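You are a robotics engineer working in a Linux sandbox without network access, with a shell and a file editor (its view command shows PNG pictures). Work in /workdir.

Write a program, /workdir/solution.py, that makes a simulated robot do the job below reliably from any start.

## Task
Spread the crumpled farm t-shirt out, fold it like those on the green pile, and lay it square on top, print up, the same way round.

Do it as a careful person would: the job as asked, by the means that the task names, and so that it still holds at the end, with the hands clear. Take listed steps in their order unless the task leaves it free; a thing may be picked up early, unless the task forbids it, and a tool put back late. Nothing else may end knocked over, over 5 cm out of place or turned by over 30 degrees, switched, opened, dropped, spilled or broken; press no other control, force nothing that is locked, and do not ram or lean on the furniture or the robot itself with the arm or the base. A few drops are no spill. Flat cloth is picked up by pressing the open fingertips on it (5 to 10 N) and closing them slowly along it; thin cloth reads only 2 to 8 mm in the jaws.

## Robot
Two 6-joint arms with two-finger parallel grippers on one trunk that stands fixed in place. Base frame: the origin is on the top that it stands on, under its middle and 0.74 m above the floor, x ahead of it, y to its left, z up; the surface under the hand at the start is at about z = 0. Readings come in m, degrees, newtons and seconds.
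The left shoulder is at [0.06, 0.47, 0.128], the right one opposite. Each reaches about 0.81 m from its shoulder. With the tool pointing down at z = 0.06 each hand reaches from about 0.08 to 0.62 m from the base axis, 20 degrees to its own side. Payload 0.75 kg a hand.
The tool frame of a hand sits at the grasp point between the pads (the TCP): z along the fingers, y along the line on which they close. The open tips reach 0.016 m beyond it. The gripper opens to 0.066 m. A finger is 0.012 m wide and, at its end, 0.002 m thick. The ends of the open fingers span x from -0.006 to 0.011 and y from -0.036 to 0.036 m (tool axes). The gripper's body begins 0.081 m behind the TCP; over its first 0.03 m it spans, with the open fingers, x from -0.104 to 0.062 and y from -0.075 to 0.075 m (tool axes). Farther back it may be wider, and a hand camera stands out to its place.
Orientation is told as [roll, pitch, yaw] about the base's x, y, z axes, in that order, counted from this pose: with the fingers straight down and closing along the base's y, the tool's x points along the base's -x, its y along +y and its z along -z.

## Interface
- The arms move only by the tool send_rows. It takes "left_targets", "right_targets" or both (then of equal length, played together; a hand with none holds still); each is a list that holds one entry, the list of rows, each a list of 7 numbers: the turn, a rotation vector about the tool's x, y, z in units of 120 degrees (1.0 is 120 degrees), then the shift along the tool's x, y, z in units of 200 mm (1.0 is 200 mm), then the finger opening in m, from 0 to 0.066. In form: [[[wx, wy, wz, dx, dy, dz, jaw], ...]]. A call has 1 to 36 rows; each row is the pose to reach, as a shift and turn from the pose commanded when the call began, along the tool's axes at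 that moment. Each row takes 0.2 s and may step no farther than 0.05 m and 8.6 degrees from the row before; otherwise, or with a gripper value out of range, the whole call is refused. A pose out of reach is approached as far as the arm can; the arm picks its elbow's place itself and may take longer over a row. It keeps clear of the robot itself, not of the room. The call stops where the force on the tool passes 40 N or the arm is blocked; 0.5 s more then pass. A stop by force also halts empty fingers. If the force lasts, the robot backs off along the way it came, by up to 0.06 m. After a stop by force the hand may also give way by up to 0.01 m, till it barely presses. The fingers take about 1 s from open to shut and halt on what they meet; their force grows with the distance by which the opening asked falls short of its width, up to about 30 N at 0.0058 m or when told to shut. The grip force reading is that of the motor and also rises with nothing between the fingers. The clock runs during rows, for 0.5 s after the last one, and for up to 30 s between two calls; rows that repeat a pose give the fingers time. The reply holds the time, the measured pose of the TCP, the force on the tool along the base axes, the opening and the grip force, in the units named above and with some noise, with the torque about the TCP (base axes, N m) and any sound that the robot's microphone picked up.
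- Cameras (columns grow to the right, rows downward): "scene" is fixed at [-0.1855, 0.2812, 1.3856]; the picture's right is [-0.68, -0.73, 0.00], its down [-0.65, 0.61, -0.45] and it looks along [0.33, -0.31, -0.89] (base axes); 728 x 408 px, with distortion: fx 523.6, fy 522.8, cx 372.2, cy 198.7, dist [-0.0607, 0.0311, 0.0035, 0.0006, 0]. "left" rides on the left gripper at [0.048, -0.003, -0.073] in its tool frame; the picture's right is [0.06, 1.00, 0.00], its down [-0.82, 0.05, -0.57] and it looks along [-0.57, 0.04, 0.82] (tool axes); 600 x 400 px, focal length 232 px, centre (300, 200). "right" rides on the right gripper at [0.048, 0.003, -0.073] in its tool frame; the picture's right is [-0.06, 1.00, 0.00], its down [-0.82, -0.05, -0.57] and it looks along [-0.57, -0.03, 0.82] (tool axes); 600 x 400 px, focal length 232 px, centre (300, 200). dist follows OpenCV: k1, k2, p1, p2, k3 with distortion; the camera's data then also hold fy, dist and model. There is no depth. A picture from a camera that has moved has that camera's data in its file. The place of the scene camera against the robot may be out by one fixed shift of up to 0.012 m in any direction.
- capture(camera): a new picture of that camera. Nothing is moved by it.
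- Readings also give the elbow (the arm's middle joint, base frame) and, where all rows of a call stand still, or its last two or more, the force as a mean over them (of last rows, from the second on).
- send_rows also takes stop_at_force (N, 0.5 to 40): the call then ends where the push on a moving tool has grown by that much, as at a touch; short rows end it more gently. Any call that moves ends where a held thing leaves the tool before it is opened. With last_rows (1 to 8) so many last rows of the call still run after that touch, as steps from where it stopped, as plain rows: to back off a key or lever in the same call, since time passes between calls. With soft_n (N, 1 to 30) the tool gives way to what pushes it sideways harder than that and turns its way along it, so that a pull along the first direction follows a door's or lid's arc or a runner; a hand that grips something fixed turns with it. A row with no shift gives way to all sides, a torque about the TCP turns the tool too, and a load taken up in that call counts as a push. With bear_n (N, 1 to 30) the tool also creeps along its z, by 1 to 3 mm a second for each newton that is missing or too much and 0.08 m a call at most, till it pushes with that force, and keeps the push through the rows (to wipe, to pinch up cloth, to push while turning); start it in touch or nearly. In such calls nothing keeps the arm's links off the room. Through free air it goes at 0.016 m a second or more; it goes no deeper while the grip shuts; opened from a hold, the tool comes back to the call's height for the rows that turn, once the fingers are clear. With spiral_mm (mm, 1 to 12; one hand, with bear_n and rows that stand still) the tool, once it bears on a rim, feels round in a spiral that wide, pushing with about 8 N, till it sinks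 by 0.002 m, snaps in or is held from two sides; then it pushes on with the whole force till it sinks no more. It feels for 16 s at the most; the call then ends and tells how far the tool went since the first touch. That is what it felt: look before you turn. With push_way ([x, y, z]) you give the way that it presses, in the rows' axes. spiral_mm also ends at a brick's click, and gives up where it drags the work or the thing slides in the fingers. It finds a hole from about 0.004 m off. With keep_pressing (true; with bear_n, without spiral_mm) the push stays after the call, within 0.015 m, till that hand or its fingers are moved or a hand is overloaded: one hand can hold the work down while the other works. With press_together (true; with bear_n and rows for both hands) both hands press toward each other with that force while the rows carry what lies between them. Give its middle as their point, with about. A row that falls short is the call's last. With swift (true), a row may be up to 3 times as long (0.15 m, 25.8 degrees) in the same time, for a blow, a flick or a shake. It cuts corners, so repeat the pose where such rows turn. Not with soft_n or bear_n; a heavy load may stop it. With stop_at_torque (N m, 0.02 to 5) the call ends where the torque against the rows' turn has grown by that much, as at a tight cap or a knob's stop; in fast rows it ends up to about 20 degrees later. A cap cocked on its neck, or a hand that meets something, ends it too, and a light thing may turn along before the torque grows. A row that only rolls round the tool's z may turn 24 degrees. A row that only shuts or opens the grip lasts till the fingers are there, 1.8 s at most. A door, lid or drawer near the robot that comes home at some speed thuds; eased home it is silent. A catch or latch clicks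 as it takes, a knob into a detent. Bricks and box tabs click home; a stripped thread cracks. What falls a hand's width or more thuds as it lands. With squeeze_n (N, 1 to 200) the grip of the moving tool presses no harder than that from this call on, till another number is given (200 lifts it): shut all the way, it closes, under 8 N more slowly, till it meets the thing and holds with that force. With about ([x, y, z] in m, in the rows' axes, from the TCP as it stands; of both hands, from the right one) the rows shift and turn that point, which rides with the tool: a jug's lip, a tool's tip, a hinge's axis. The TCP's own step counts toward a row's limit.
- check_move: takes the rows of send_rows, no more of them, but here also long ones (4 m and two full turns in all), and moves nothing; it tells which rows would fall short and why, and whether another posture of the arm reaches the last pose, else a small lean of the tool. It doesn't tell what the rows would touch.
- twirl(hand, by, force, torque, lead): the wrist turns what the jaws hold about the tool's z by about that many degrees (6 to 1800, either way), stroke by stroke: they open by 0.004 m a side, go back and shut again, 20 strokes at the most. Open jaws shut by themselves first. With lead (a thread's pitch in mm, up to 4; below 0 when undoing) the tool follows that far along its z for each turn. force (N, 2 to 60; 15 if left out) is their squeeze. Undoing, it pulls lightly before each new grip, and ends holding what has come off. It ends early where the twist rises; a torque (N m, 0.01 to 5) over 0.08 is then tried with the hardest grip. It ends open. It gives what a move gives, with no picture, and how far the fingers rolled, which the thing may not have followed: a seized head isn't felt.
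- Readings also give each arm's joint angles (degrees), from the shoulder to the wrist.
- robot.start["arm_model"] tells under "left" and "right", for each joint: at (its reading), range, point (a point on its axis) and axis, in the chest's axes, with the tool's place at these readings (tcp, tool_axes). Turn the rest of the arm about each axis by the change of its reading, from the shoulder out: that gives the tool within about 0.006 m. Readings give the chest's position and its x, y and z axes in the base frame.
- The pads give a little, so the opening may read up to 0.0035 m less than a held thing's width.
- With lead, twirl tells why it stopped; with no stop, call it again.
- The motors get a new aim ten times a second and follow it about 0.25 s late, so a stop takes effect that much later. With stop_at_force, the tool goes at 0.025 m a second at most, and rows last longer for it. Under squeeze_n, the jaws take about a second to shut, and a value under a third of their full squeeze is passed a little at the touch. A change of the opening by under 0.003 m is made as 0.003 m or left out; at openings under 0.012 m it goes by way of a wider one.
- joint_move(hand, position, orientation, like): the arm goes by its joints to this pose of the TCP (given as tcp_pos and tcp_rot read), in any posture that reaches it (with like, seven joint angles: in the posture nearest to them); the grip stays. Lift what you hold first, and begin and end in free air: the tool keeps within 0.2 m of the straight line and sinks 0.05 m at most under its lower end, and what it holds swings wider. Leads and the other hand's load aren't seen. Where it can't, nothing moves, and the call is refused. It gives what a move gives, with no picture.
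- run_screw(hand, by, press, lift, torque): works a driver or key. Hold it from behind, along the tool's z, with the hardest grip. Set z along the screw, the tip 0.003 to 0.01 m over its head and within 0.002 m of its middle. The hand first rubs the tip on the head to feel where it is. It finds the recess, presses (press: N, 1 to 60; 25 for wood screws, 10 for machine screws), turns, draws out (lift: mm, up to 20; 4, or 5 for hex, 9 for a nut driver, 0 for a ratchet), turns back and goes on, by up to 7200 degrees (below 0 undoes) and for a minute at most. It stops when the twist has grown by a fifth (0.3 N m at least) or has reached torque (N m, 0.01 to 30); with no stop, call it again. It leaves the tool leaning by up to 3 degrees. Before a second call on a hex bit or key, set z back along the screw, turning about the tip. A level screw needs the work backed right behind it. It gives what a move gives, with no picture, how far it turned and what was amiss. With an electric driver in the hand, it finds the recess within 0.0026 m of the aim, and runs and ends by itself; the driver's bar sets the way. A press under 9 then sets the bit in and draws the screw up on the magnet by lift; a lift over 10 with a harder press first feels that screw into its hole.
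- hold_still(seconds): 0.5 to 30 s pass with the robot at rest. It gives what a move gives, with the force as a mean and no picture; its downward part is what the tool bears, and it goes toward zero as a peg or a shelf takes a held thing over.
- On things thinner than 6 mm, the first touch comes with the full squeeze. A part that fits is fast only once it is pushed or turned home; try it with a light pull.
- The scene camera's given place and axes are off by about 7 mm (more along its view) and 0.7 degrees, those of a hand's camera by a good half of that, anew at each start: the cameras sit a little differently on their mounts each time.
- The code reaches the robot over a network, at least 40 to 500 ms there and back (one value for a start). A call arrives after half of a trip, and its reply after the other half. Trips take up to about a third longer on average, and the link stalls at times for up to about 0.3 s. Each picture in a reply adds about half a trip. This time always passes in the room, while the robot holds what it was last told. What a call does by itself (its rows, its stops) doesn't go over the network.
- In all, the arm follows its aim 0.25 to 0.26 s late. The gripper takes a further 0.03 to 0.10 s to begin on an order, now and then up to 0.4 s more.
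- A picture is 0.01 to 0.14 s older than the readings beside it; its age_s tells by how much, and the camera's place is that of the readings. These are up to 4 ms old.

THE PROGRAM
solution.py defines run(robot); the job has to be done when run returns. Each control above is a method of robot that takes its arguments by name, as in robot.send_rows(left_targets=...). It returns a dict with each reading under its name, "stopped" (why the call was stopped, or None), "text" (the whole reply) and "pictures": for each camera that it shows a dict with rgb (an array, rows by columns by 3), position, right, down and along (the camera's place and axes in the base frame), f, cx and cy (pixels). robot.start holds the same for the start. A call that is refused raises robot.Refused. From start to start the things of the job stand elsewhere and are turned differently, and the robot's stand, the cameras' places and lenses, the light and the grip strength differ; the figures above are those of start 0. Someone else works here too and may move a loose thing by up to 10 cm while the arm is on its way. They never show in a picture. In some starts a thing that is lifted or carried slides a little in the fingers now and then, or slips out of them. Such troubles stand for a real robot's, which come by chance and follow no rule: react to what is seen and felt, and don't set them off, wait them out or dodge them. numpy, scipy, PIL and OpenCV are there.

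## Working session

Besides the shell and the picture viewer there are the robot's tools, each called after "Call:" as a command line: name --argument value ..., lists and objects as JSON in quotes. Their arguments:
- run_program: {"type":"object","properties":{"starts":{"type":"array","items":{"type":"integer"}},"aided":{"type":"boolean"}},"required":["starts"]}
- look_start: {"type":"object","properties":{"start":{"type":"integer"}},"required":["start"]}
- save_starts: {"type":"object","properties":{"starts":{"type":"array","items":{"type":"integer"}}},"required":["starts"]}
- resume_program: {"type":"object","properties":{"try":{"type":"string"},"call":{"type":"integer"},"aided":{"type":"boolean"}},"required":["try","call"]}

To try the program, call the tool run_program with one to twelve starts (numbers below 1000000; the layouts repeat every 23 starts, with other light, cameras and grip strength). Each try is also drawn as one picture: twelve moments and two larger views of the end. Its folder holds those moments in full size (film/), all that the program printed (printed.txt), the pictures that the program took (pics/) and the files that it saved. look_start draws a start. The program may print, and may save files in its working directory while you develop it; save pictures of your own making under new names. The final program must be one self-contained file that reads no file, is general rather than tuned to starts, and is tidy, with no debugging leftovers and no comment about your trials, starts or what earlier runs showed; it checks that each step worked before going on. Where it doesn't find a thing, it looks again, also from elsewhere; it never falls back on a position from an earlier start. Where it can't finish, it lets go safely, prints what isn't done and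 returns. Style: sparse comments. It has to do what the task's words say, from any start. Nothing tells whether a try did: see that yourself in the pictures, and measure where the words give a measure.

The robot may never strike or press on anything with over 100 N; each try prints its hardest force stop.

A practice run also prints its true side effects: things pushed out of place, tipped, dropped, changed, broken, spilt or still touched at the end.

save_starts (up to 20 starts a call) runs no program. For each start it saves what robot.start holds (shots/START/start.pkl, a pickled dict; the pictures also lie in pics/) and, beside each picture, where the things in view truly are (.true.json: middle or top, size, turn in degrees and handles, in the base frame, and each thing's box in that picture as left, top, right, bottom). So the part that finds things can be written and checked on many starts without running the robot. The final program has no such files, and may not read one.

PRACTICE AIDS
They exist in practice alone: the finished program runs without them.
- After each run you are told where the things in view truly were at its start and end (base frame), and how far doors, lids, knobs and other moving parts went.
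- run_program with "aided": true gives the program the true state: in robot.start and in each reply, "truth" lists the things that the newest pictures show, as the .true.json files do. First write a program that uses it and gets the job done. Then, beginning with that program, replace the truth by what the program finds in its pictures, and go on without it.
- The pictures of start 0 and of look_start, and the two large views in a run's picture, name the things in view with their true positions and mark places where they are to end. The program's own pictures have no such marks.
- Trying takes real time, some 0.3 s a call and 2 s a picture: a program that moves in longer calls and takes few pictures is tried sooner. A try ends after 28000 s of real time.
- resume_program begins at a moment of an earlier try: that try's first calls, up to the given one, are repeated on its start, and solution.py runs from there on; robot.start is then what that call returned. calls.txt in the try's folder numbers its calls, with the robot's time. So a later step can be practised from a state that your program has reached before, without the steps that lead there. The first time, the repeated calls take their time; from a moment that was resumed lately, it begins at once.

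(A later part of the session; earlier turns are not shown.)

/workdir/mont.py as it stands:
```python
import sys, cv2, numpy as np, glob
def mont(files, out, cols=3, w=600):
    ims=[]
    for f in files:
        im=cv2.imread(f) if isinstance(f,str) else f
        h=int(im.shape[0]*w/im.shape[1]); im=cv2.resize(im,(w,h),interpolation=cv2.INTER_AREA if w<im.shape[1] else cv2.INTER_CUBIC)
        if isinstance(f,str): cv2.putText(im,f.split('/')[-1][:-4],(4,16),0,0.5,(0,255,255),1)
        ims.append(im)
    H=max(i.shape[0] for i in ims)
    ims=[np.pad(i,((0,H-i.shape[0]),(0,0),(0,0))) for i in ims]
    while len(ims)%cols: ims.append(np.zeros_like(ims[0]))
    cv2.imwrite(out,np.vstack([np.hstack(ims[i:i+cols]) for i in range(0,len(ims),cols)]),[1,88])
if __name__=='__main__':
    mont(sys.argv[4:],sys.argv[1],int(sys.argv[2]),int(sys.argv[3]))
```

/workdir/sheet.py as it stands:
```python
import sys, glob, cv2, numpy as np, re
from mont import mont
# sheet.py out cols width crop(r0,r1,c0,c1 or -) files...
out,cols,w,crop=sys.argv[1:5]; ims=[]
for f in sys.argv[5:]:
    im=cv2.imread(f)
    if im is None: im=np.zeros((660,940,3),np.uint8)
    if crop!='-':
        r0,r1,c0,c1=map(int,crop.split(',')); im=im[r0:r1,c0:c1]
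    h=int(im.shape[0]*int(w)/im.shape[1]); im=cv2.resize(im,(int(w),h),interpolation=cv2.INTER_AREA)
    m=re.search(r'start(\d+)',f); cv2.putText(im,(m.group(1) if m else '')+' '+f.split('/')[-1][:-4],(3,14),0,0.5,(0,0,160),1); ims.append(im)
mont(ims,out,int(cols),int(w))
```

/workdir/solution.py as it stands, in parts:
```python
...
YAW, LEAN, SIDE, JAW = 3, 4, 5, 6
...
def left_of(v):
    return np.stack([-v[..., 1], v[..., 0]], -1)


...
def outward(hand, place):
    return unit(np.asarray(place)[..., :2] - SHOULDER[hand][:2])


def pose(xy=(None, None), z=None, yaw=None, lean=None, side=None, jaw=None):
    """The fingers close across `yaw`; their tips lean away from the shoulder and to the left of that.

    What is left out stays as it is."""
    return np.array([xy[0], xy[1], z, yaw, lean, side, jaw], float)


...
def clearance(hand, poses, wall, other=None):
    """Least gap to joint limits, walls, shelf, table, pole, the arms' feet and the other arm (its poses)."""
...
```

```bash
cd /workdir && cat dev/fake.py dev/dry.py /tmp/t4.py; nproc; python3 -c "import mujoco" 
```

```text
# kinematic dry run: checks row limits and clearances, replays start pictures
import sys, os, pickle, numpy as np
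sys.path.insert(0,'/workdir'); os.makedirs('/tmp/t',exist_ok=True); os.chdir('/tmp/t')
import solution as S
from scipy.spatial.transform import Rotation as Rot
class Fake:
    class Refused(Exception): pass
    def __init__(s,st,pics=None):
        import json
        s.start=pickle.load(open(f'/workdir/shots/{st}/start.pkl','rb')); s.start['truth']=json.load(open(f'/workdir/shots/{st}/pics/000_scene.true.json'))['things']
        s.r=dict(s.start); s.pics=pics or []; s.cur=s.start['pictures']['scene']; s.wall=0.6+[t for t in s.start['truth'] if t['name'].startswith('folded')][0]['centre'][0]-0.153
        s.P={h:(np.array(s.r[h+'_tcp_pos']),Rot.from_euler('xyz',s.r[h+'_tcp_rot'],degrees=True).as_matrix()@S.FINGERS_DOWN) for h in S.HANDS}
    def capture(s,camera):
        if camera=='scene' and s.pics: s.cur=s.pics.pop(0)
        if camera=='scene': return {'pictures':{camera:s.cur}}
        p,R=s.P[camera]; import cv2
        pic=dict(position=p+R@[0.048,0,-0.073],right=R@[0,1.,0],down=R@[-0.82,0,-0.57],along=R@[-0.57,0,0.82],f=232.,cx=300.,cy=200.)
        u,v=np.meshgrid(np.arange(600),np.arange(400)); d=pic['along']+((u-300)/232)[...,None]*pic['right']+((v-200)/232)[...,None]*pic['down']
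        P=pic['position']+d*((0.004-pic['position'][2])/np.minimum(d[...,2],-1e-3))[...,None]; uv=S.project(s.cur,P).clip(-9,9999).astype(np.float32)
        pic['rgb']=cv2.remap(s.cur['rgb'],uv[...,0],uv[...,1],1); return {'pictures':{camera:pic}}
    def par(s,h):
        a=S.Arms.__new__(S.Arms); a.now={h+'_tcp_pos':s.P[h][0],h+'_tcp_rot':Rot.from_matrix(s.P[h][1]@S.FINGERS_DOWN).as_euler('xyz',degrees=True),h+'_grip_width':0}
        return a.measured(h)
    def hold_still(s,seconds): return s.r
    def send_rows(s,**k):
        hs=[h for h in S.HANDS if h+'_targets' in k]; n=len(k[hs[0]+'_targets'][0]); assert n<=36
        P0=dict(s.P); worst=(9,); f=3 if k.get('swift') else 1; s.r=dict(s.r)
        for i in range(n):
            for h in hs:
                row=np.array(k[h+'_targets'][0][i]); p=P0[h][0]+P0[h][1]@row[3:6]*0.2; R=P0[h][1]@Rot.from_rotvec(row[:3]*np.radians(120)).as_matrix()
                assert np.linalg.norm(p-s.P[h][0])<=0.05*f and np.degrees(Rot.from_matrix(s.P[h][1].T@R).magnitude())<=8.6*f,(i,h)
                s.P[h]=(p,R); s.r[h+'_grip_width']=max(row[6],0.002); s.r[h+'_grasp_force']=25
            for h in hs: worst=min(worst,(round(float(S.clearance(h,s.par(h),s.wall,s.par(S.OTHER[h]))),3),h,i,s.par(h).round(2).tolist()))
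        for h in hs:
            s.r[h+'_tcp_pos']=s.P[h][0].round(4).tolist(); s.r[h+'_tcp_rot']=Rot.from_matrix(s.P[h][1]@S.FINGERS_DOWN).as_euler('xyz',degrees=True).round(1).tolist()
        s.r['clock']=round(s.r['clock']+0.2*n+0.8,1)
        if worst[0]<0.006 or os.environ.get('V'): print('t',s.r['clock'],'rows',n,'tight',worst)
        s.r['stopped']=None
        return s.r
import sys,glob; sys.path.insert(0,'/workdir/dev'); sys.path.insert(0,'/workdir')
from fake import *
import util,time
def pics(d):
    return {r['n']:util.load(p) for r,p in util.scenes('/workdir/runs/'+d)}
def setup(run,st):
    global P,f,W
    P=pics(f'{run}_start{st}'); print(P.keys())
    f=Fake(st); f.cur=P[1]
    W=S.Worker(f); W.pile=S.grown([m for m in W.view.pieces() if S.GRID[m][:, 1].mean() < -0.1][0],0.006); print(W.wall); pile,W.size=S.find_pile(W); W.print=S.Print(S.View(W.view.pic,0.042),pile); W.park()
def stage(name,pic,fn):
    f.cur=pic; t=time.time(); c=f.r['clock']; print('==',name); S.log('==',name)
    W.shift={h:np.zeros(2) for h in S.HANDS}
    try: fn()
    except S.Trouble as e: print('TROUBLE',e); S.recover(W,e)
    print('   cpu',round(time.time()-t,1),'robot',round(f.r['clock']-c,1))
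import sys; sys.path.insert(0,'/workdir/dev')
from dry import *
import dry,re
def at(run,st,key):
    L=open(f'/workdir/runs/{run}_start{st}/log.txt').read().split('\n')
    i=[k for k,l in enumerate(L) if l.startswith(key)][0]
    return int(L[i-1].split()[0][1:])
for st in (12,18,21):
    setup('015',st); P,f,W=dry.P,dry.f,dry.W
    for top in (0.19,0.12,0.085):
        S.V.update(top=top,high=0.13,half=0.07); f.pics=[P[at('015',st,'STRIP')],P[at('015',st,'PACKET')-4]] if at('015',st,'PACKET')-4 in P else []
        stage(f'half {top}',P[at('015',st,'STRIP')],lambda:S.half_fold(W))
    f.pics=[]
    stage('transfer',P[at('015',st,'PACKET')],lambda:S.transfer(W))
2
```

```bash
cd /workdir && python3 sheet.py v/a.jpg 6 310 70,630,290,590 $(for s in 0 2 3 4 5 6 9 10 13 17 24; do ls runs/017_start$s/s*_strip.jpg | tail -1; done) 2>/dev/null; echo ok
```

```text
ok
```

View /workdir/v/a.jpg

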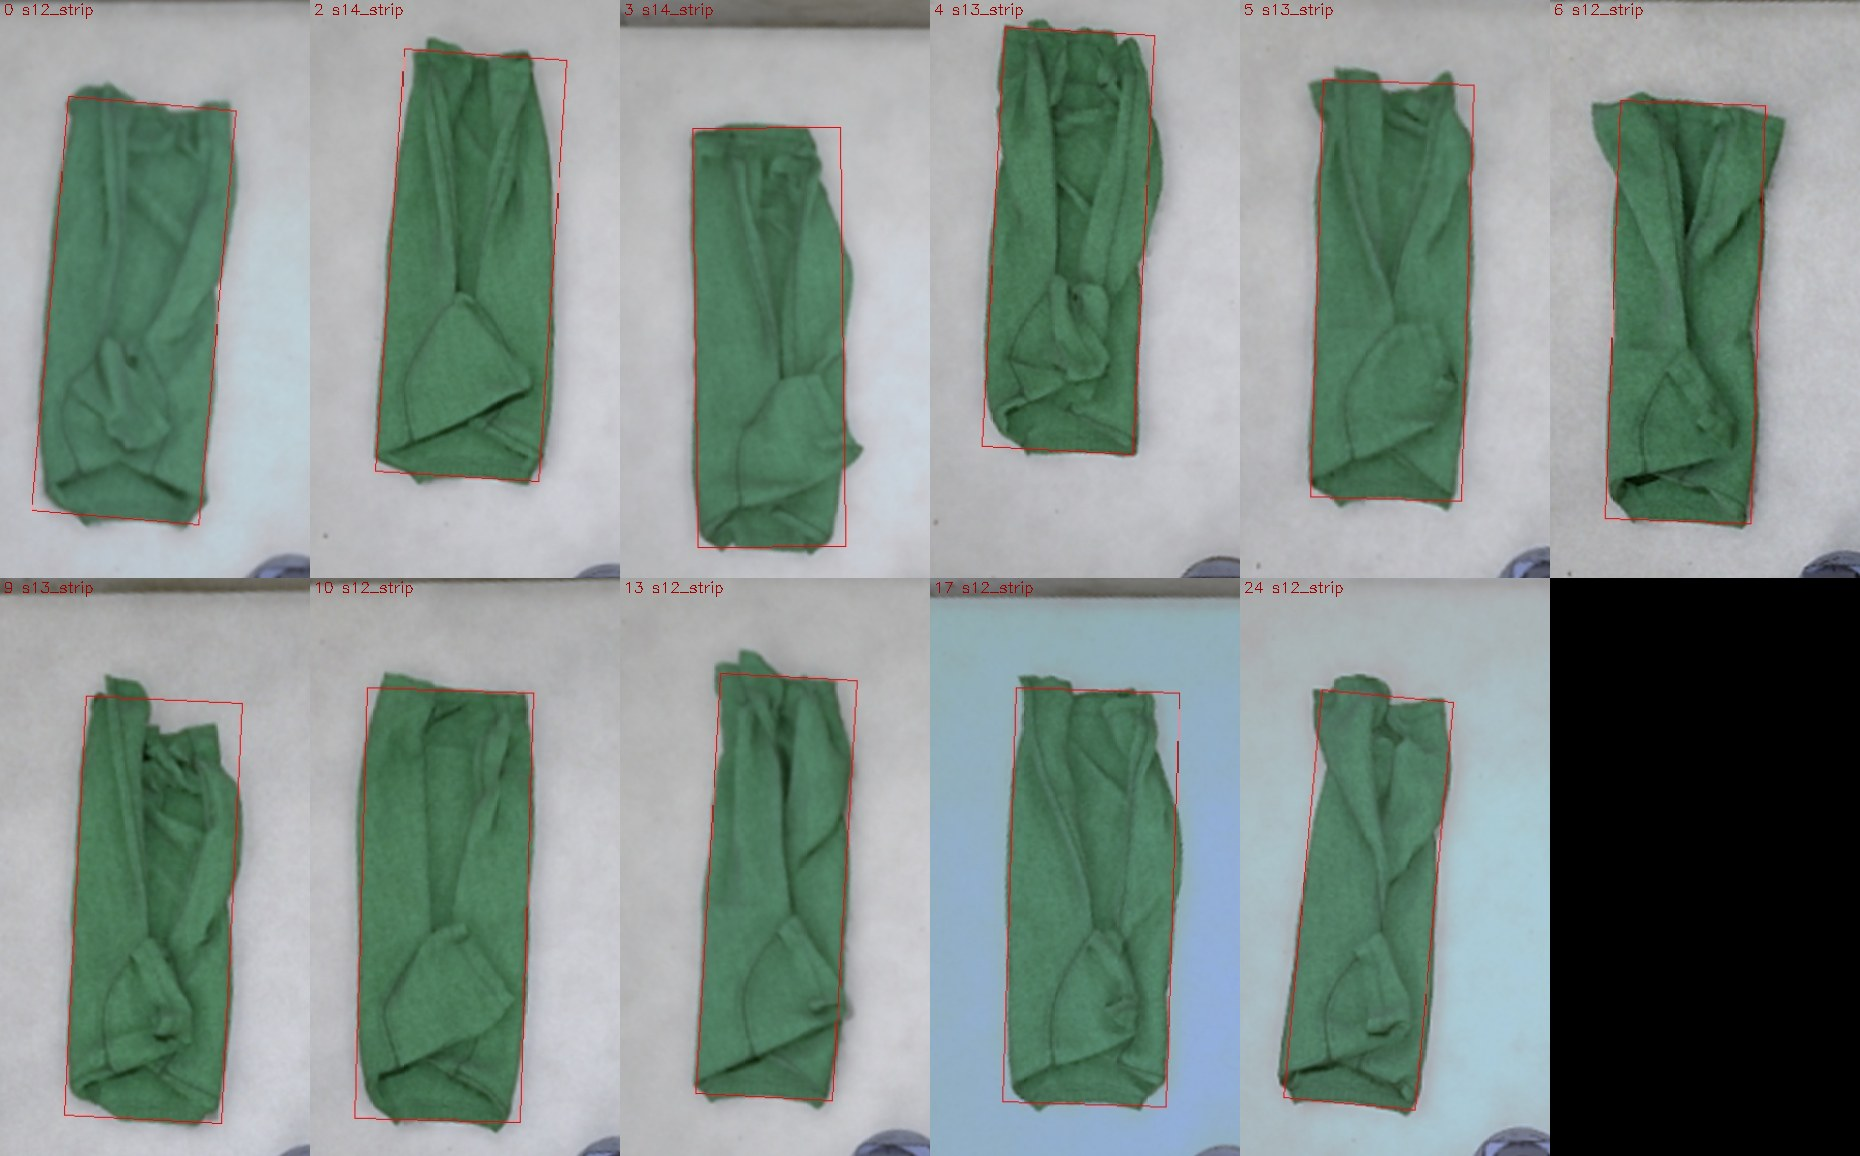

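```bash
cd /workdir && python3 sheet.py v/a.jpg 5 372 70,630,200,700 $(for s in 0 4 13; do ls runs/017_start$s/s*_flat.jpg | tail -1;  ls runs/017_start$s/s*_held.jpg | head -1; ls runs/017_start$s/s*_fold.jpg | head -3; done) 2>/dev/null; echo ok
```

```text
ok
```

View /workdir/v/a.jpg

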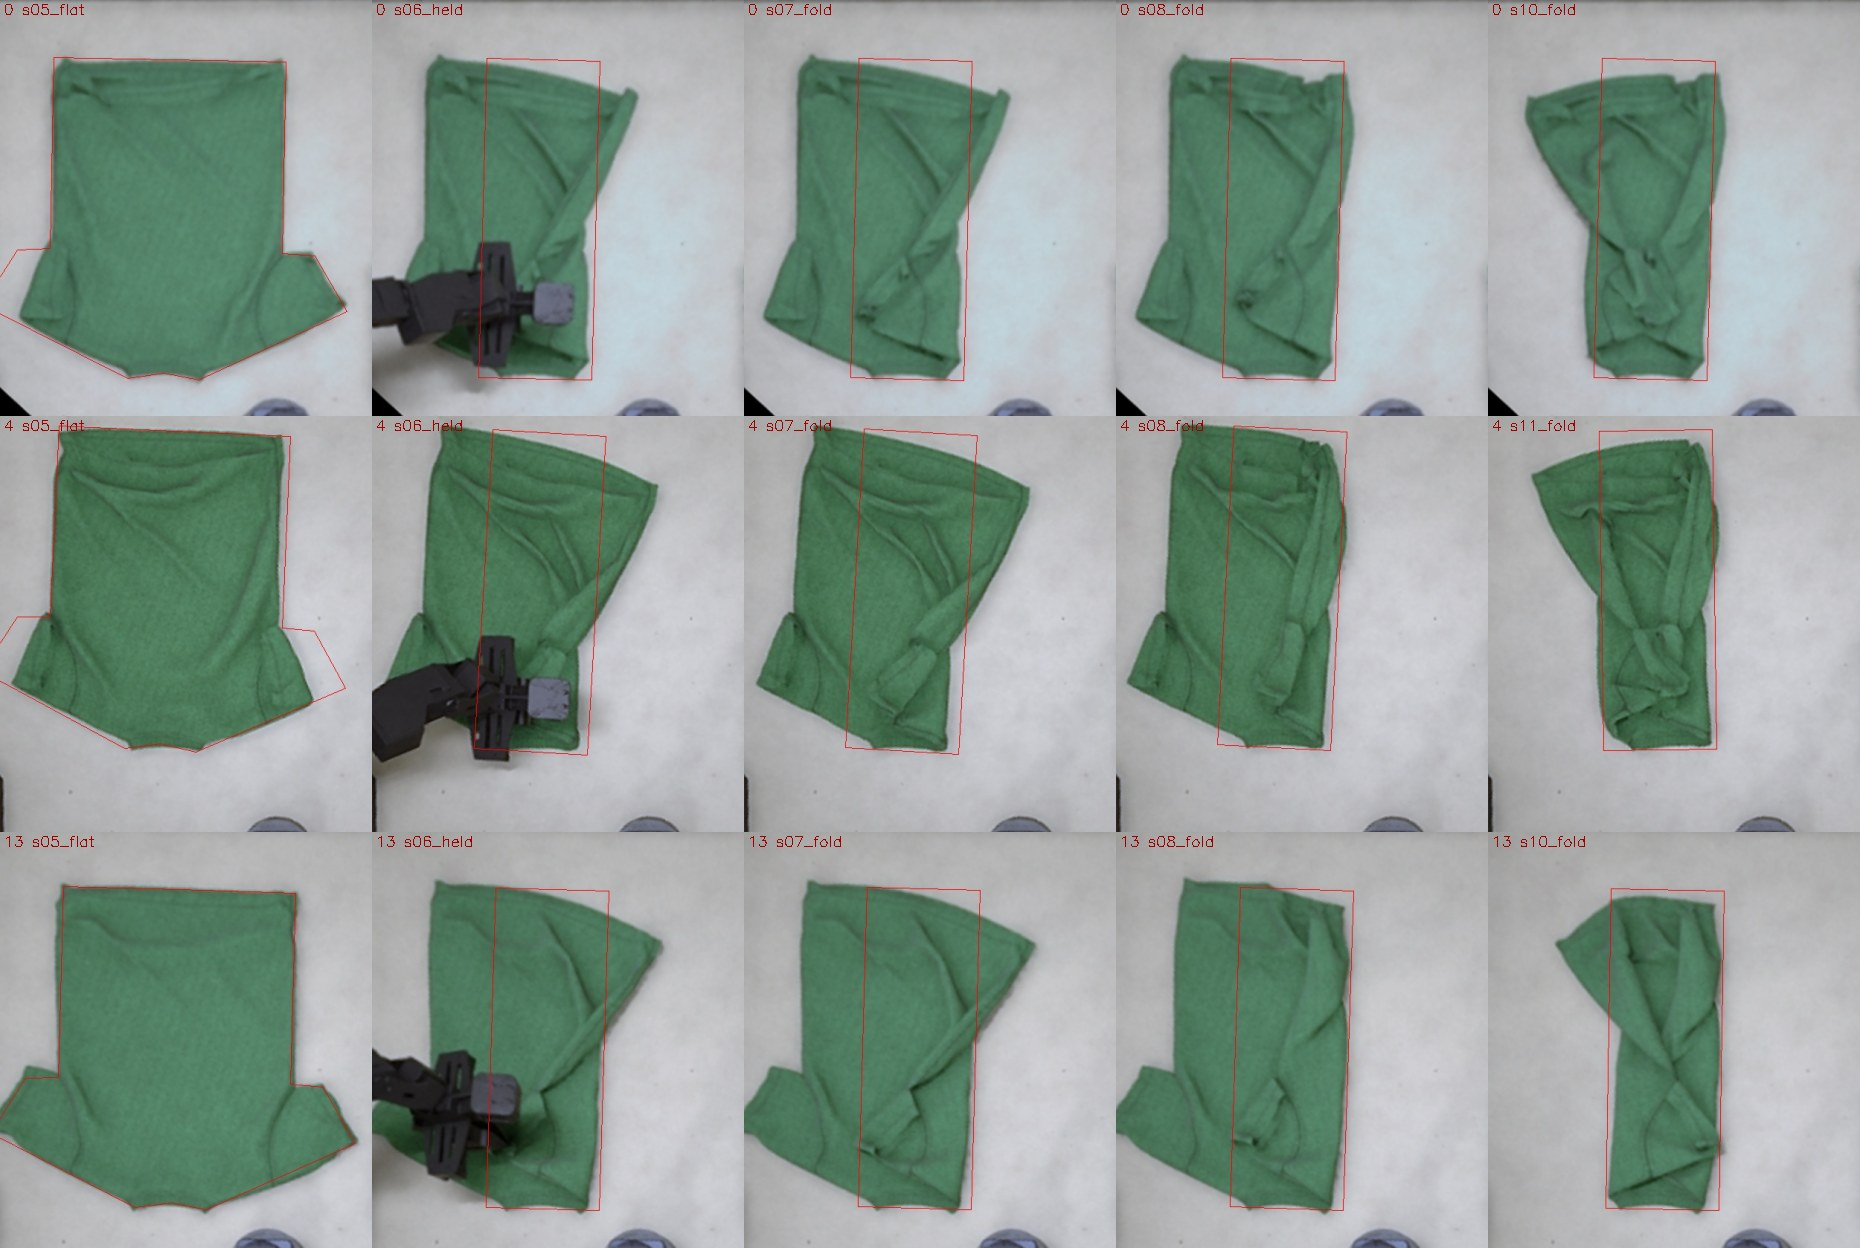

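```bash
cd /workdir && grep -H variant runs/014_start*/log.txt | grep "'B"; L=$(grep -l "kind': 'B" runs/014_start*/log.txt | xargs -n1 dirname); python3 sheet.py v/a.jpg 6 310 70,630,270,610 $(for d in $L; do for n in strip back packet; do ls $d/s*_$n.jpg 2>/dev/null| tail -1 | grep . || echo none/x.jpg; done; done) 2>/dev/null; grep -H -E "FLAT|^state" runs/01[57]_start*/log.txt | grep -B1 FLAT | grep -v '^--' | sed 's/runs.//;s/.log.txt//' | paste - - | awk '{$5="";$6="";$7="";$8="";$9="";print}' | cut -c1-120
```

```text
runs/014_start15/log.txt:variant 10 {'kind': 'BM', 'fast': True, 'high': 0.15, 'pull': 0.045}
runs/014_start2/log.txt:variant 2 {'kind': 'BE', 'fast': False, 'high': 0.18, 'pull': 0.025}
runs/014_start4/log.txt:variant 4 {'kind': 'BM', 'fast': False, 'high': 0.15, 'pull': 0.025}
runs/014_start9/log.txt:variant 7 {'kind': 'BE', 'fast': True, 'high': 0.15, 'pull': 0.045}
015_start11:state 0.95 182 0.95      0 015_start11: FLAT 0.429 [[0.328, -0.243], [0.357, 0.209]]
015_start12:state 0.97 180 0.96      0 015_start12: FLAT 0.428 [[0.324, -0.244], [0.329, 0.249]]
015_start14:state 0.97 177 0.96      208 015_start14: FLAT 0.426 [[0.325, -0.244], [0.333, 0.253]]
015_start14:state 0.95 175 0.96      0 015_start14: FLAT 0.415 [[0.326, -0.239], [0.327, 0.245]]
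015_start16:state 0.94 180 0.95      0 015_start16: FLAT 0.423 [[0.341, -0.194], [0.323, 0.239]]
015_start18:state 0.92 181 0.95      200 015_start18: FLAT 0.428 [[0.356, -0.195], [0.344, 0.221]]
015_start18:state 0.97 181 0.96      0 015_start18: FLAT 0.425 [[0.331, -0.241], [0.334, 0.238]]
015_start19:state 0.87 180 0.91      0 015_start19: FLAT 0.399 [[0.35, -0.192], [0.341, 0.214]]
015_start20:state 0.95 180 0.96      0 015_start20: FLAT 0.417 [[0.319, -0.24], [0.324, 0.247]]
015_start21:state 0.93 178 0.95      0 015_start21: FLAT 0.418 [[0.35, -0.19], [0.322, 0.246]]
015_start22:state 0.95 180 0.95      0 015_start22: FLAT 0.429 [[0.324, -0.24], [0.347, 0.212]]
015_start23:state 0.93 178 0.95      0 015_start23: FLAT 0.423 [[0.337, -0.191], [0.328, 0.242]]
015_start7:state 0.93 180 0.94      161 015_start7: FLAT 0.413 [[0.365, -0.192], [0.328, 0.245]]
015_start8:state 0.94 181 0.96      202 015_start8: FLAT 0.425 [[0.349, -0.198], [0.33, 0.235]]
017_start0:state 0.93 179 0.95      0 017_start0: FLAT 0.42 [[0.346, -0.193], [0.325, 0.237]]
017_start10:state 0.97 178 0.97      0 017_start10: FLAT 0.423 [[0.32, -0.238], [0.327, 0.241]]
017_start13:state 0.97 178 0.98      0 017_start13: FLAT 0.427 [[0.32, -0.244], [0.331, 0.245]]
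017_start17:state 0.89 179 0.93      0 017_start17: FLAT 0.409 [[0.33, -0.235], [0.366, 0.189]]
017_start2:state 0.94 182 0.95      0 017_start2: FLAT 0.426 [[0.344, -0.206], [0.342, 0.219]]
017_start24:state 0.95 175 0.95      0 017_start24: FLAT 0.425 [[0.34, -0.223], [0.331, 0.243]]
017_start3:state 0.9 179 0.94      0 017_start3: FLAT 0.414 [[0.321, -0.226], [0.359, 0.189]]
017_start4:state 0.91 177 0.93      0 017_start4: FLAT 0.424 [[0.346, -0.201], [0.353, 0.201]]
017_start5:state 0.93 179 0.94      0 017_start5: FLAT 0.417 [[0.319, -0.239], [0.346, 0.209]]
017_start6:state 0.93 178 0.94      0 017_start6: FLAT 0.412 [[0.318, -0.229], [0.326, 0.24]]
017_start9:state 0.95 178 0.97      0 017_start9: FLAT 0.417 [[0.328, -0.231], [0.327, 0.24]]
```

View /workdir/v/a.jpg

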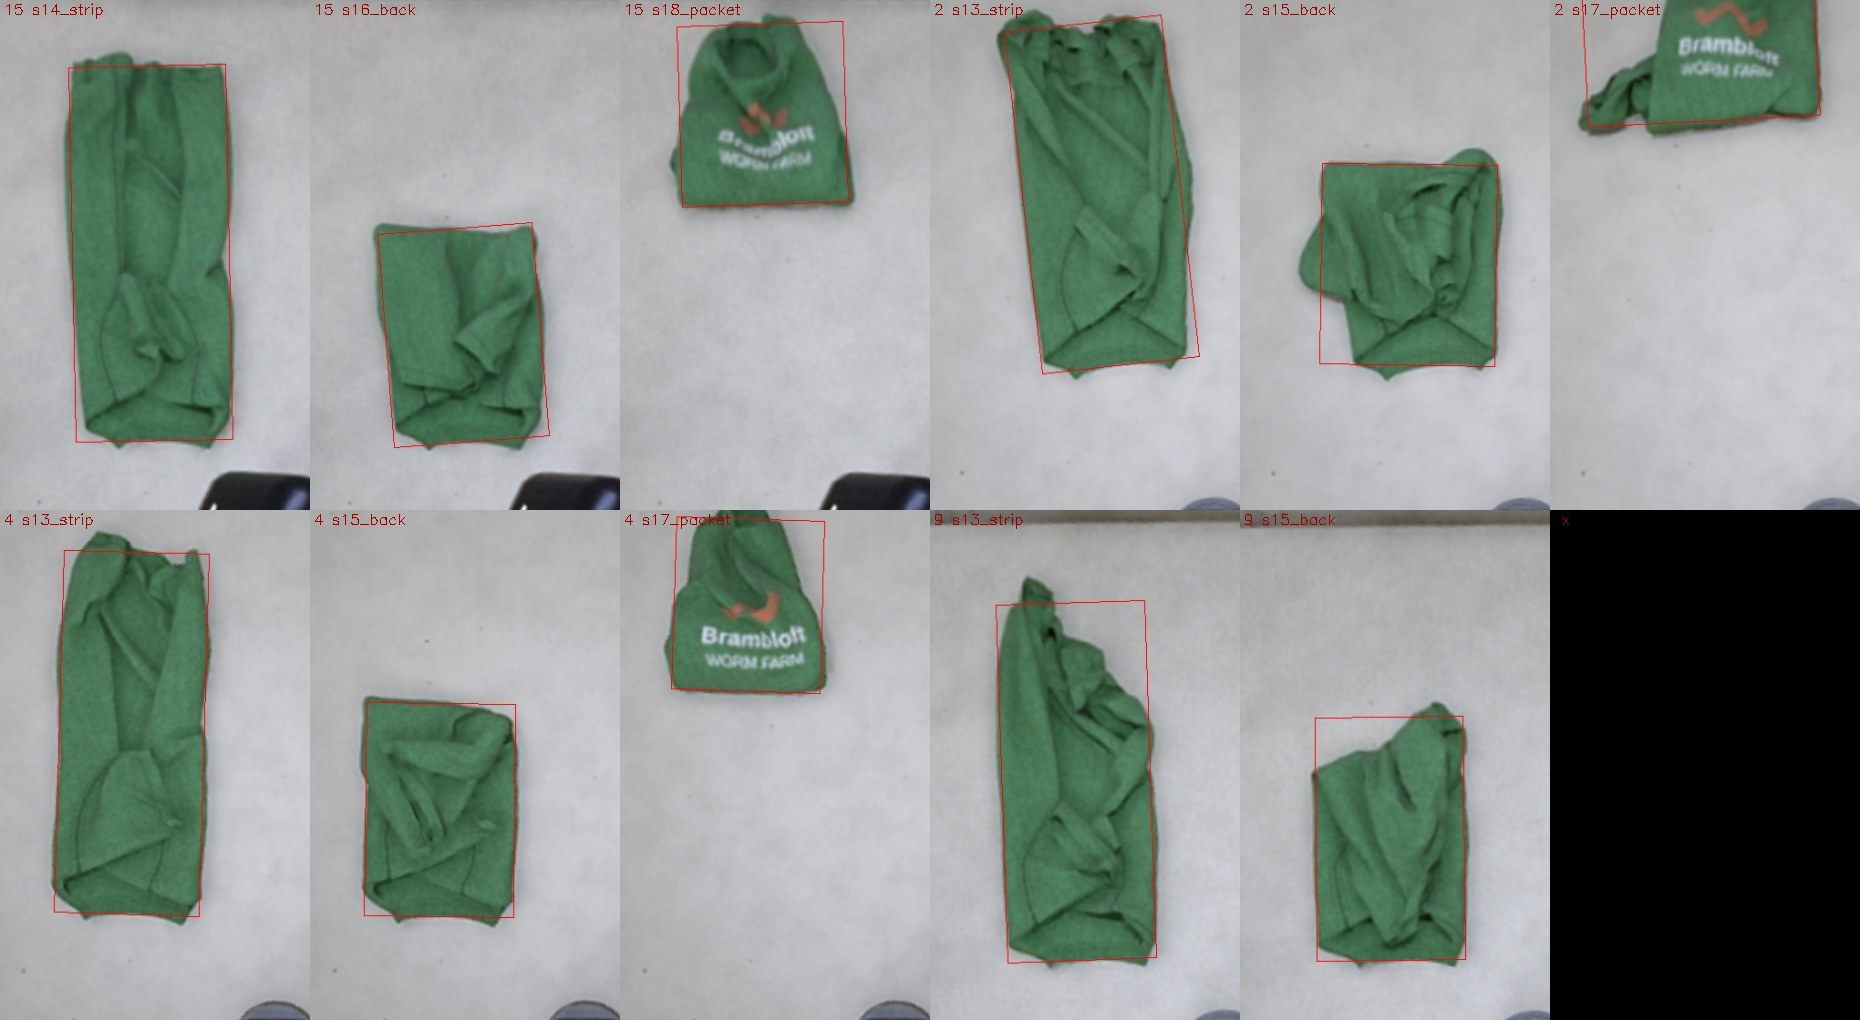

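```bash
cd /workdir && cat > /tmp/feas.py <<'E'
import sys; sys.path.insert(0,'/workdir'); import os; os.chdir('/tmp/t')
from solution import *
def P(h,xy,z,toward,yaw):
    xy=np.array(xy); o=outward(h,xy); t=np.array(toward,float)
    return pose(xy,z,yaw,o@t,left_of(o)@t,0)
for sh in ((0,0),(-0.015,-0.02),(0.01,0.02)):
  for x,z in ((0.06,0.25),(0.075,0.25),(0.075,0.2),(0.11,0.17),(0.16,0.12),(0.205,0.07)):
    best=[]
    for ll in range(20,61,8):
      for lx in (-20,-10,0,10,20):
       for rl in range(-16,41,8):
        for rx in (-20,-10,0,10,20):
          L=P('left',(x+sh[0],-0.233+0.06+sh[1]),z+0.02,(lx,-ll),0); R=P('right',(x+sh[0],-0.233-0.06+sh[1]),z,(rx,rl),0)
          c=min(clearance('left',L,0.6,R),clearance('right',R,0.6,L))
          best.append((round(min(c,0.015)*1000-0.05*(abs(lx)+abs(rx)+abs(ll-30)+abs(rl-30)),1),round(c,3),lx,ll,rx,rl))
    print(sh,x,z,max(best))
E
python3 /tmp/feas.py; grep -nE "grip|trouble|state|err" runs/017_start1/log.txt | sed -n 8,22p | cut -c1-150
```

```text
(0, 0) 0.06 0.25 (np.float64(-10.5), np.float64(-0.007), 0, 36, 20, -16)
(0, 0) 0.075 0.25 (np.float64(-5.5), np.float64(-0.002), 0, 44, -20, -16)
(0, 0) 0.075 0.2 (np.float64(-1.7), np.float64(0.002), 0, 44, -20, -16)
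(0, 0) 0.11 0.17 (10.1, np.float64(0.016), 10, 52, -20, -16)
(0, 0) 0.16 0.12 (13.6, np.float64(0.016), 0, 36, -20, 32)
(0, 0) 0.205 0.07 (14.1, np.float64(0.015), 0, 28, -10, 24)
(-0.015, -0.02) 0.06 0.25 (np.float64(-22.3), np.float64(-0.018), 0, 44, 20, -16)
(-0.015, -0.02) 0.075 0.25 (np.float64(-28.2), np.float64(-0.025), 0, 36, 20, -16)
(-0.015, -0.02) 0.075 0.2 (np.float64(-25.2), np.float64(-0.022), 0, 36, 20, -16)
(-0.015, -0.02) 0.11 0.17 (np.float64(-3.5), np.float64(0.001), 0, 44, -20, -16)
(-0.015, -0.02) 0.16 0.12 (np.float64(11.5), np.float64(0.013), 0, 36, -20, 32)
(-0.015, -0.02) 0.205 0.07 (14.1, np.float64(0.02), 0, 36, -10, 32)
(0.01, 0.02) 0.06 0.25 (np.float64(9.6), np.float64(0.014), 0, 60, -20, -16)
(0.01, 0.02) 0.075 0.25 (10.1, np.float64(0.016), 10, 52, -20, -16)
(0.01, 0.02) 0.075 0.2 (10.1, np.float64(0.016), 10, 52, -20, -16)
(0.01, 0.02) 0.11 0.17 (11.4, np.float64(0.017), 0, 44, -20, -8)
(0.01, 0.02) 0.16 0.12 (13.8, np.float64(0.021), 0, 28, -20, 32)
(0.01, 0.02) 0.205 0.07 (14.6, np.float64(0.021), 0, 28, 0, 24)
50:   grip left [0.247, 0.173, 0.018, -34.462, 0.0, 0.0, 0.0] 0.085
66:state 0.65 171 0.85 [ True  True  True  True] 25
67:err [0.012 0.041 0.097 0.037] True
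68:   grip right [0.494, 0.225, 0.018, -114.032, 51.599, 6.446, 0.0] -0.063
69:trouble the cloth is out of reach
77:state 0.65 171 0.85 [ True  True  True  True] 25
78:err [0.012 0.041 0.099 0.036] True
79:   grip right [0.494, 0.225, 0.018, -114.029, 51.601, 6.432, 0.0] -0.063
80:trouble the cloth is out of reach
88:state 0.66 171 0.85 [ True  True  True  True] 25
89:err [0.012 0.04  0.099 0.035] True
90:   grip right [0.494, 0.225, 0.018, -113.738, 51.573, 6.651, 0.0] -0.063
91:trouble the cloth is out of reach
99:state 0.63 171 0.85 [ True  True  True  True] 25
100:err [0.012 0.041 0.097 0.037] True
```

```bash
cd /workdir && cat > /tmp/feas.py <<'E'
import sys; sys.path.insert(0,'/workdir'); import os; os.chdir('/tmp/t')
from solution import *
import itertools
def P(h,xy,z,toward,yaw):
    xy=np.array(xy); o=outward(h,xy); t=np.array(toward,float)
    p=np.tile(pose(xy,z,yaw,0,0,0),(len(t),1)); p[:,LEAN]=t@o; p[:,SIDE]=t@left_of(o)
    p[:,:2]-=0.014*np.sin(np.radians(t))
    return p
G=np.array(list(itertools.product((-30,-20,-10,0,10,20),range(20,69,8),range(-50,31,10),range(-40,33,8))),float)
for sh in ((0,0),(-0.01,-0.012)):
  for x,z in ((0.06,0.22),(0.075,0.24),(0.075,0.2),(0.09,0.22),(0.09,0.19),(0.12,0.16),(0.16,0.12),(0.205,0.07)):
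    L=P('left',(x+sh[0],-0.233+0.055+sh[1]),z+0.02,np.c_[G[:,0],-G[:,1]],0); R=P('right',(x+sh[0],-0.233-0.055+sh[1]),z,G[:,2:],0)
    c=np.minimum(clearance('left',L,0.6,R),clearance('right',R,0.6,L))
    cost=np.minimum(c,0.012)*1000-0.05*(abs(G[:,0])+abs(G[:,2])+abs(G[:,1]-30)+abs(G[:,3]-30))
    i=cost.argmax(); j=np.where(G[:,2]==0,cost,-99).argmax(); k=np.where((G[:,3]==0),cost,-99).argmax()
    print(sh,x,z,c[i].round(3),G[i],'|',c[j].round(3),G[j],'|',c[k].round(3),G[k])
E
python3 /tmp/feas.py; grep -E "^#.*send_rows" runs/017_start17/log.txt | tail -9 | cut -c1-330
```

```text
(0, 0) 0.06 0.22 0.015 [  0.  44. -30. -16.] | -0.007 [  0.  60.   0. -24.] | 0.013 [  0.  44. -50.   0.]
(0, 0) 0.075 0.24 0.017 [  0.  44. -30. -16.] | -0.007 [  0.  60.   0. -24.] | 0.019 [  0.  44. -50.   0.]
(0, 0) 0.075 0.2 0.017 [  0.  36. -50.   8.] | -0.006 [  0.  52.   0. -16.] | 0.019 [  0.  36. -50.   0.]
(0, 0) 0.09 0.22 0.016 [  0.  44. -50.  32.] | -0.006 [  0.  52.   0. -16.] | 0.012 [  0.  44. -40.   0.]
(0, 0) 0.09 0.19 0.022 [  0.  36. -50.  32.] | -0.003 [  0.  52.   0. -16.] | 0.018 [  0.  36. -40.   0.]
(0, 0) 0.12 0.16 0.026 [  0.  36. -40.  32.] | 0.003 [ 10.  52.   0. -16.] | 0.021 [  0.  36. -30.   0.]
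(0, 0) 0.16 0.12 0.012 [  0.  28. -20.  32.] | 0.01 [10. 52.  0. -8.] | 0.012 [  0.  28. -20.   0.]
(0, 0) 0.205 0.07 0.017 [  0.  28. -10.  24.] | 0.017 [ 0. 28.  0.  8.] | 0.017 [ 0. 36.  0.  0.]
(-0.01, -0.012) 0.06 0.22 0.015 [  0.  44. -40. -16.] | -0.007 [  0.  60.   0. -24.] | 0.001 [  0.  44. -50.   0.]
(-0.01, -0.012) 0.075 0.24 0.019 [  0.  44. -40. -16.] | -0.007 [  0.  60.   0. -24.] | 0.008 [  0.  44. -50.   0.]
(-0.01, -0.012) 0.075 0.2 0.016 [  0.  44. -50.   0.] | -0.007 [  0.  60.   0. -24.] | 0.016 [  0.  44. -50.   0.]
(-0.01, -0.012) 0.09 0.22 0.014 [  0.  44. -50.  32.] | -0.007 [  0.  60.   0. -24.] | 0.021 [  0.  44. -50.   0.]
(-0.01, -0.012) 0.09 0.19 0.012 [  0.  36. -50.  32.] | -0.007 [  0.  60.   0. -24.] | 0.012 [  0.  36. -50.   0.]
(-0.01, -0.012) 0.12 0.16 0.022 [  0.  36. -40.  32.] | -0.005 [  0.  52.   0. -16.] | 0.022 [  0.  36. -40.   0.]
(-0.01, -0.012) 0.16 0.12 0.016 [  0.  36. -20.  32.] | 0.003 [ 10.  52.   0. -16.] | 0.022 [  0.  36. -20.   0.]
(-0.01, -0.012) 0.205 0.07 0.014 [  0.  36. -10.  32.] | 0.017 [ 0. 36.  0.  0.] | 0.017 [ 0. 36.  0.  0.]
#147 send_rows t=326.4 wall=1642 stop=None [] | l p=[0.3384, 0.2196, 0.0411] r=[-18.8, -0.4, -0.7] F=[0.2, -0.8, 3.0] w=0.0408 g=0.0 
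#148 send_rows t=330.3 wall=1674 stop=None ['bear_n', 'push_way', 'squeeze_n'] | l p=[0.3399, 0.2019, 0.0205] r=[-19.1, -0.1, 0.0] F=[-1.5, 2.4, 6.2] w=0.0038 g=21.9 
#149 send_rows t=334.4 wall=1727 stop=None [] | l p=[0.3308, -0.15, 0.0333] r=[-38.6, 0.0, 0.7] F=[-4.7, 7.2, 0.0] w=0.0036 g=22.0 | r p=[0.3307, -0.2839, 0.0394] r=[0.5, 0.1, -179.0] F=[3.0, 2.8, -1.4] w=0.006 g=22.9 
#151 send_rows t=337.0 wall=1751 stop=None ['swift'] | l p=[0.1025, -0.1564, 0.0879] r=[-35.2, -0.7, 0.8] F=[0.8, -2.5, 1.0] w=0.0036 g=22.3 | r p=[0.1141, -0.2891, 0.0794] r=[7.1, -12.0, -179.7] F=[1.5, 3.8, -0.9] w=0.006 g=21.7 
#153 send_rows t=339.1 wall=1777 stop=None [] | l p=[0.0826, -0.1571, 0.0833] r=[-35.3, -0.9, 1.1] F=[0.3, -1.2, 1.0] w=0.0036 g=21.7 | r p=[0.0914, -0.2902, 0.0744] r=[8.4, -11.8, 179.8] F=[3.0, 3.7, 1.4] w=0.006 g=21.9 
#155 send_rows t=341.3 wall=1800 stop=None [] | l p=[0.0675, -0.1577, 0.0775] r=[-35.3, -0.9, 1.2] F=[0.5, -2.3, 1.3] w=0.0036 g=21.7 | r p=[0.0756, -0.2895, 0.0698] r=[9.2, -11.0, 180.0] F=[3.9, 3.4, 4.9] w=0.006 g=21.9 
#157 send_rows t=345.2 wall=1833 stop=None [] | l p=[0.0655, -0.1371, 0.0632] r=[-34.0, -0.9, 1.1] F=[0.6, -7.5, -1.2] w=0.0298 g=0.0 | r p=[0.072, -0.2957, 0.0758] r=[10.6, -11.4, 179.8] F=[1.4, -0.7, -2.6] w=0.0305 g=0.6 
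#158 send_rows t=347.1 wall=1838 stop=None [] | l p=[0.1225, -0.0791, 0.1405] r=[-34.3, -4.2, 2.1] F=[0.3, -5.7, 0.2] w=0.0295 g=0.1 | r p=[0.1675, -0.2933, 0.1424] r=[10.2, -18.9, 179.0] F=[-2.0, -2.8, -1.1] w=0.0305 g=0.0 
#159 send_rows t=352.8 wall=1841 stop=None [] | l p=[0.2675, 0.55, 0.1913] r=[-0.5, 0.2, 20.3] F=[-1.5, -1.1, -2.1] w=0.0295 g=0.0 | r p=[0.3059, -0.4485, 0.1936] r=[-0.2, 0.6, 5.7] F=[-2.6, 0.4, -2.0] w=0.0305 g=0.0 
```

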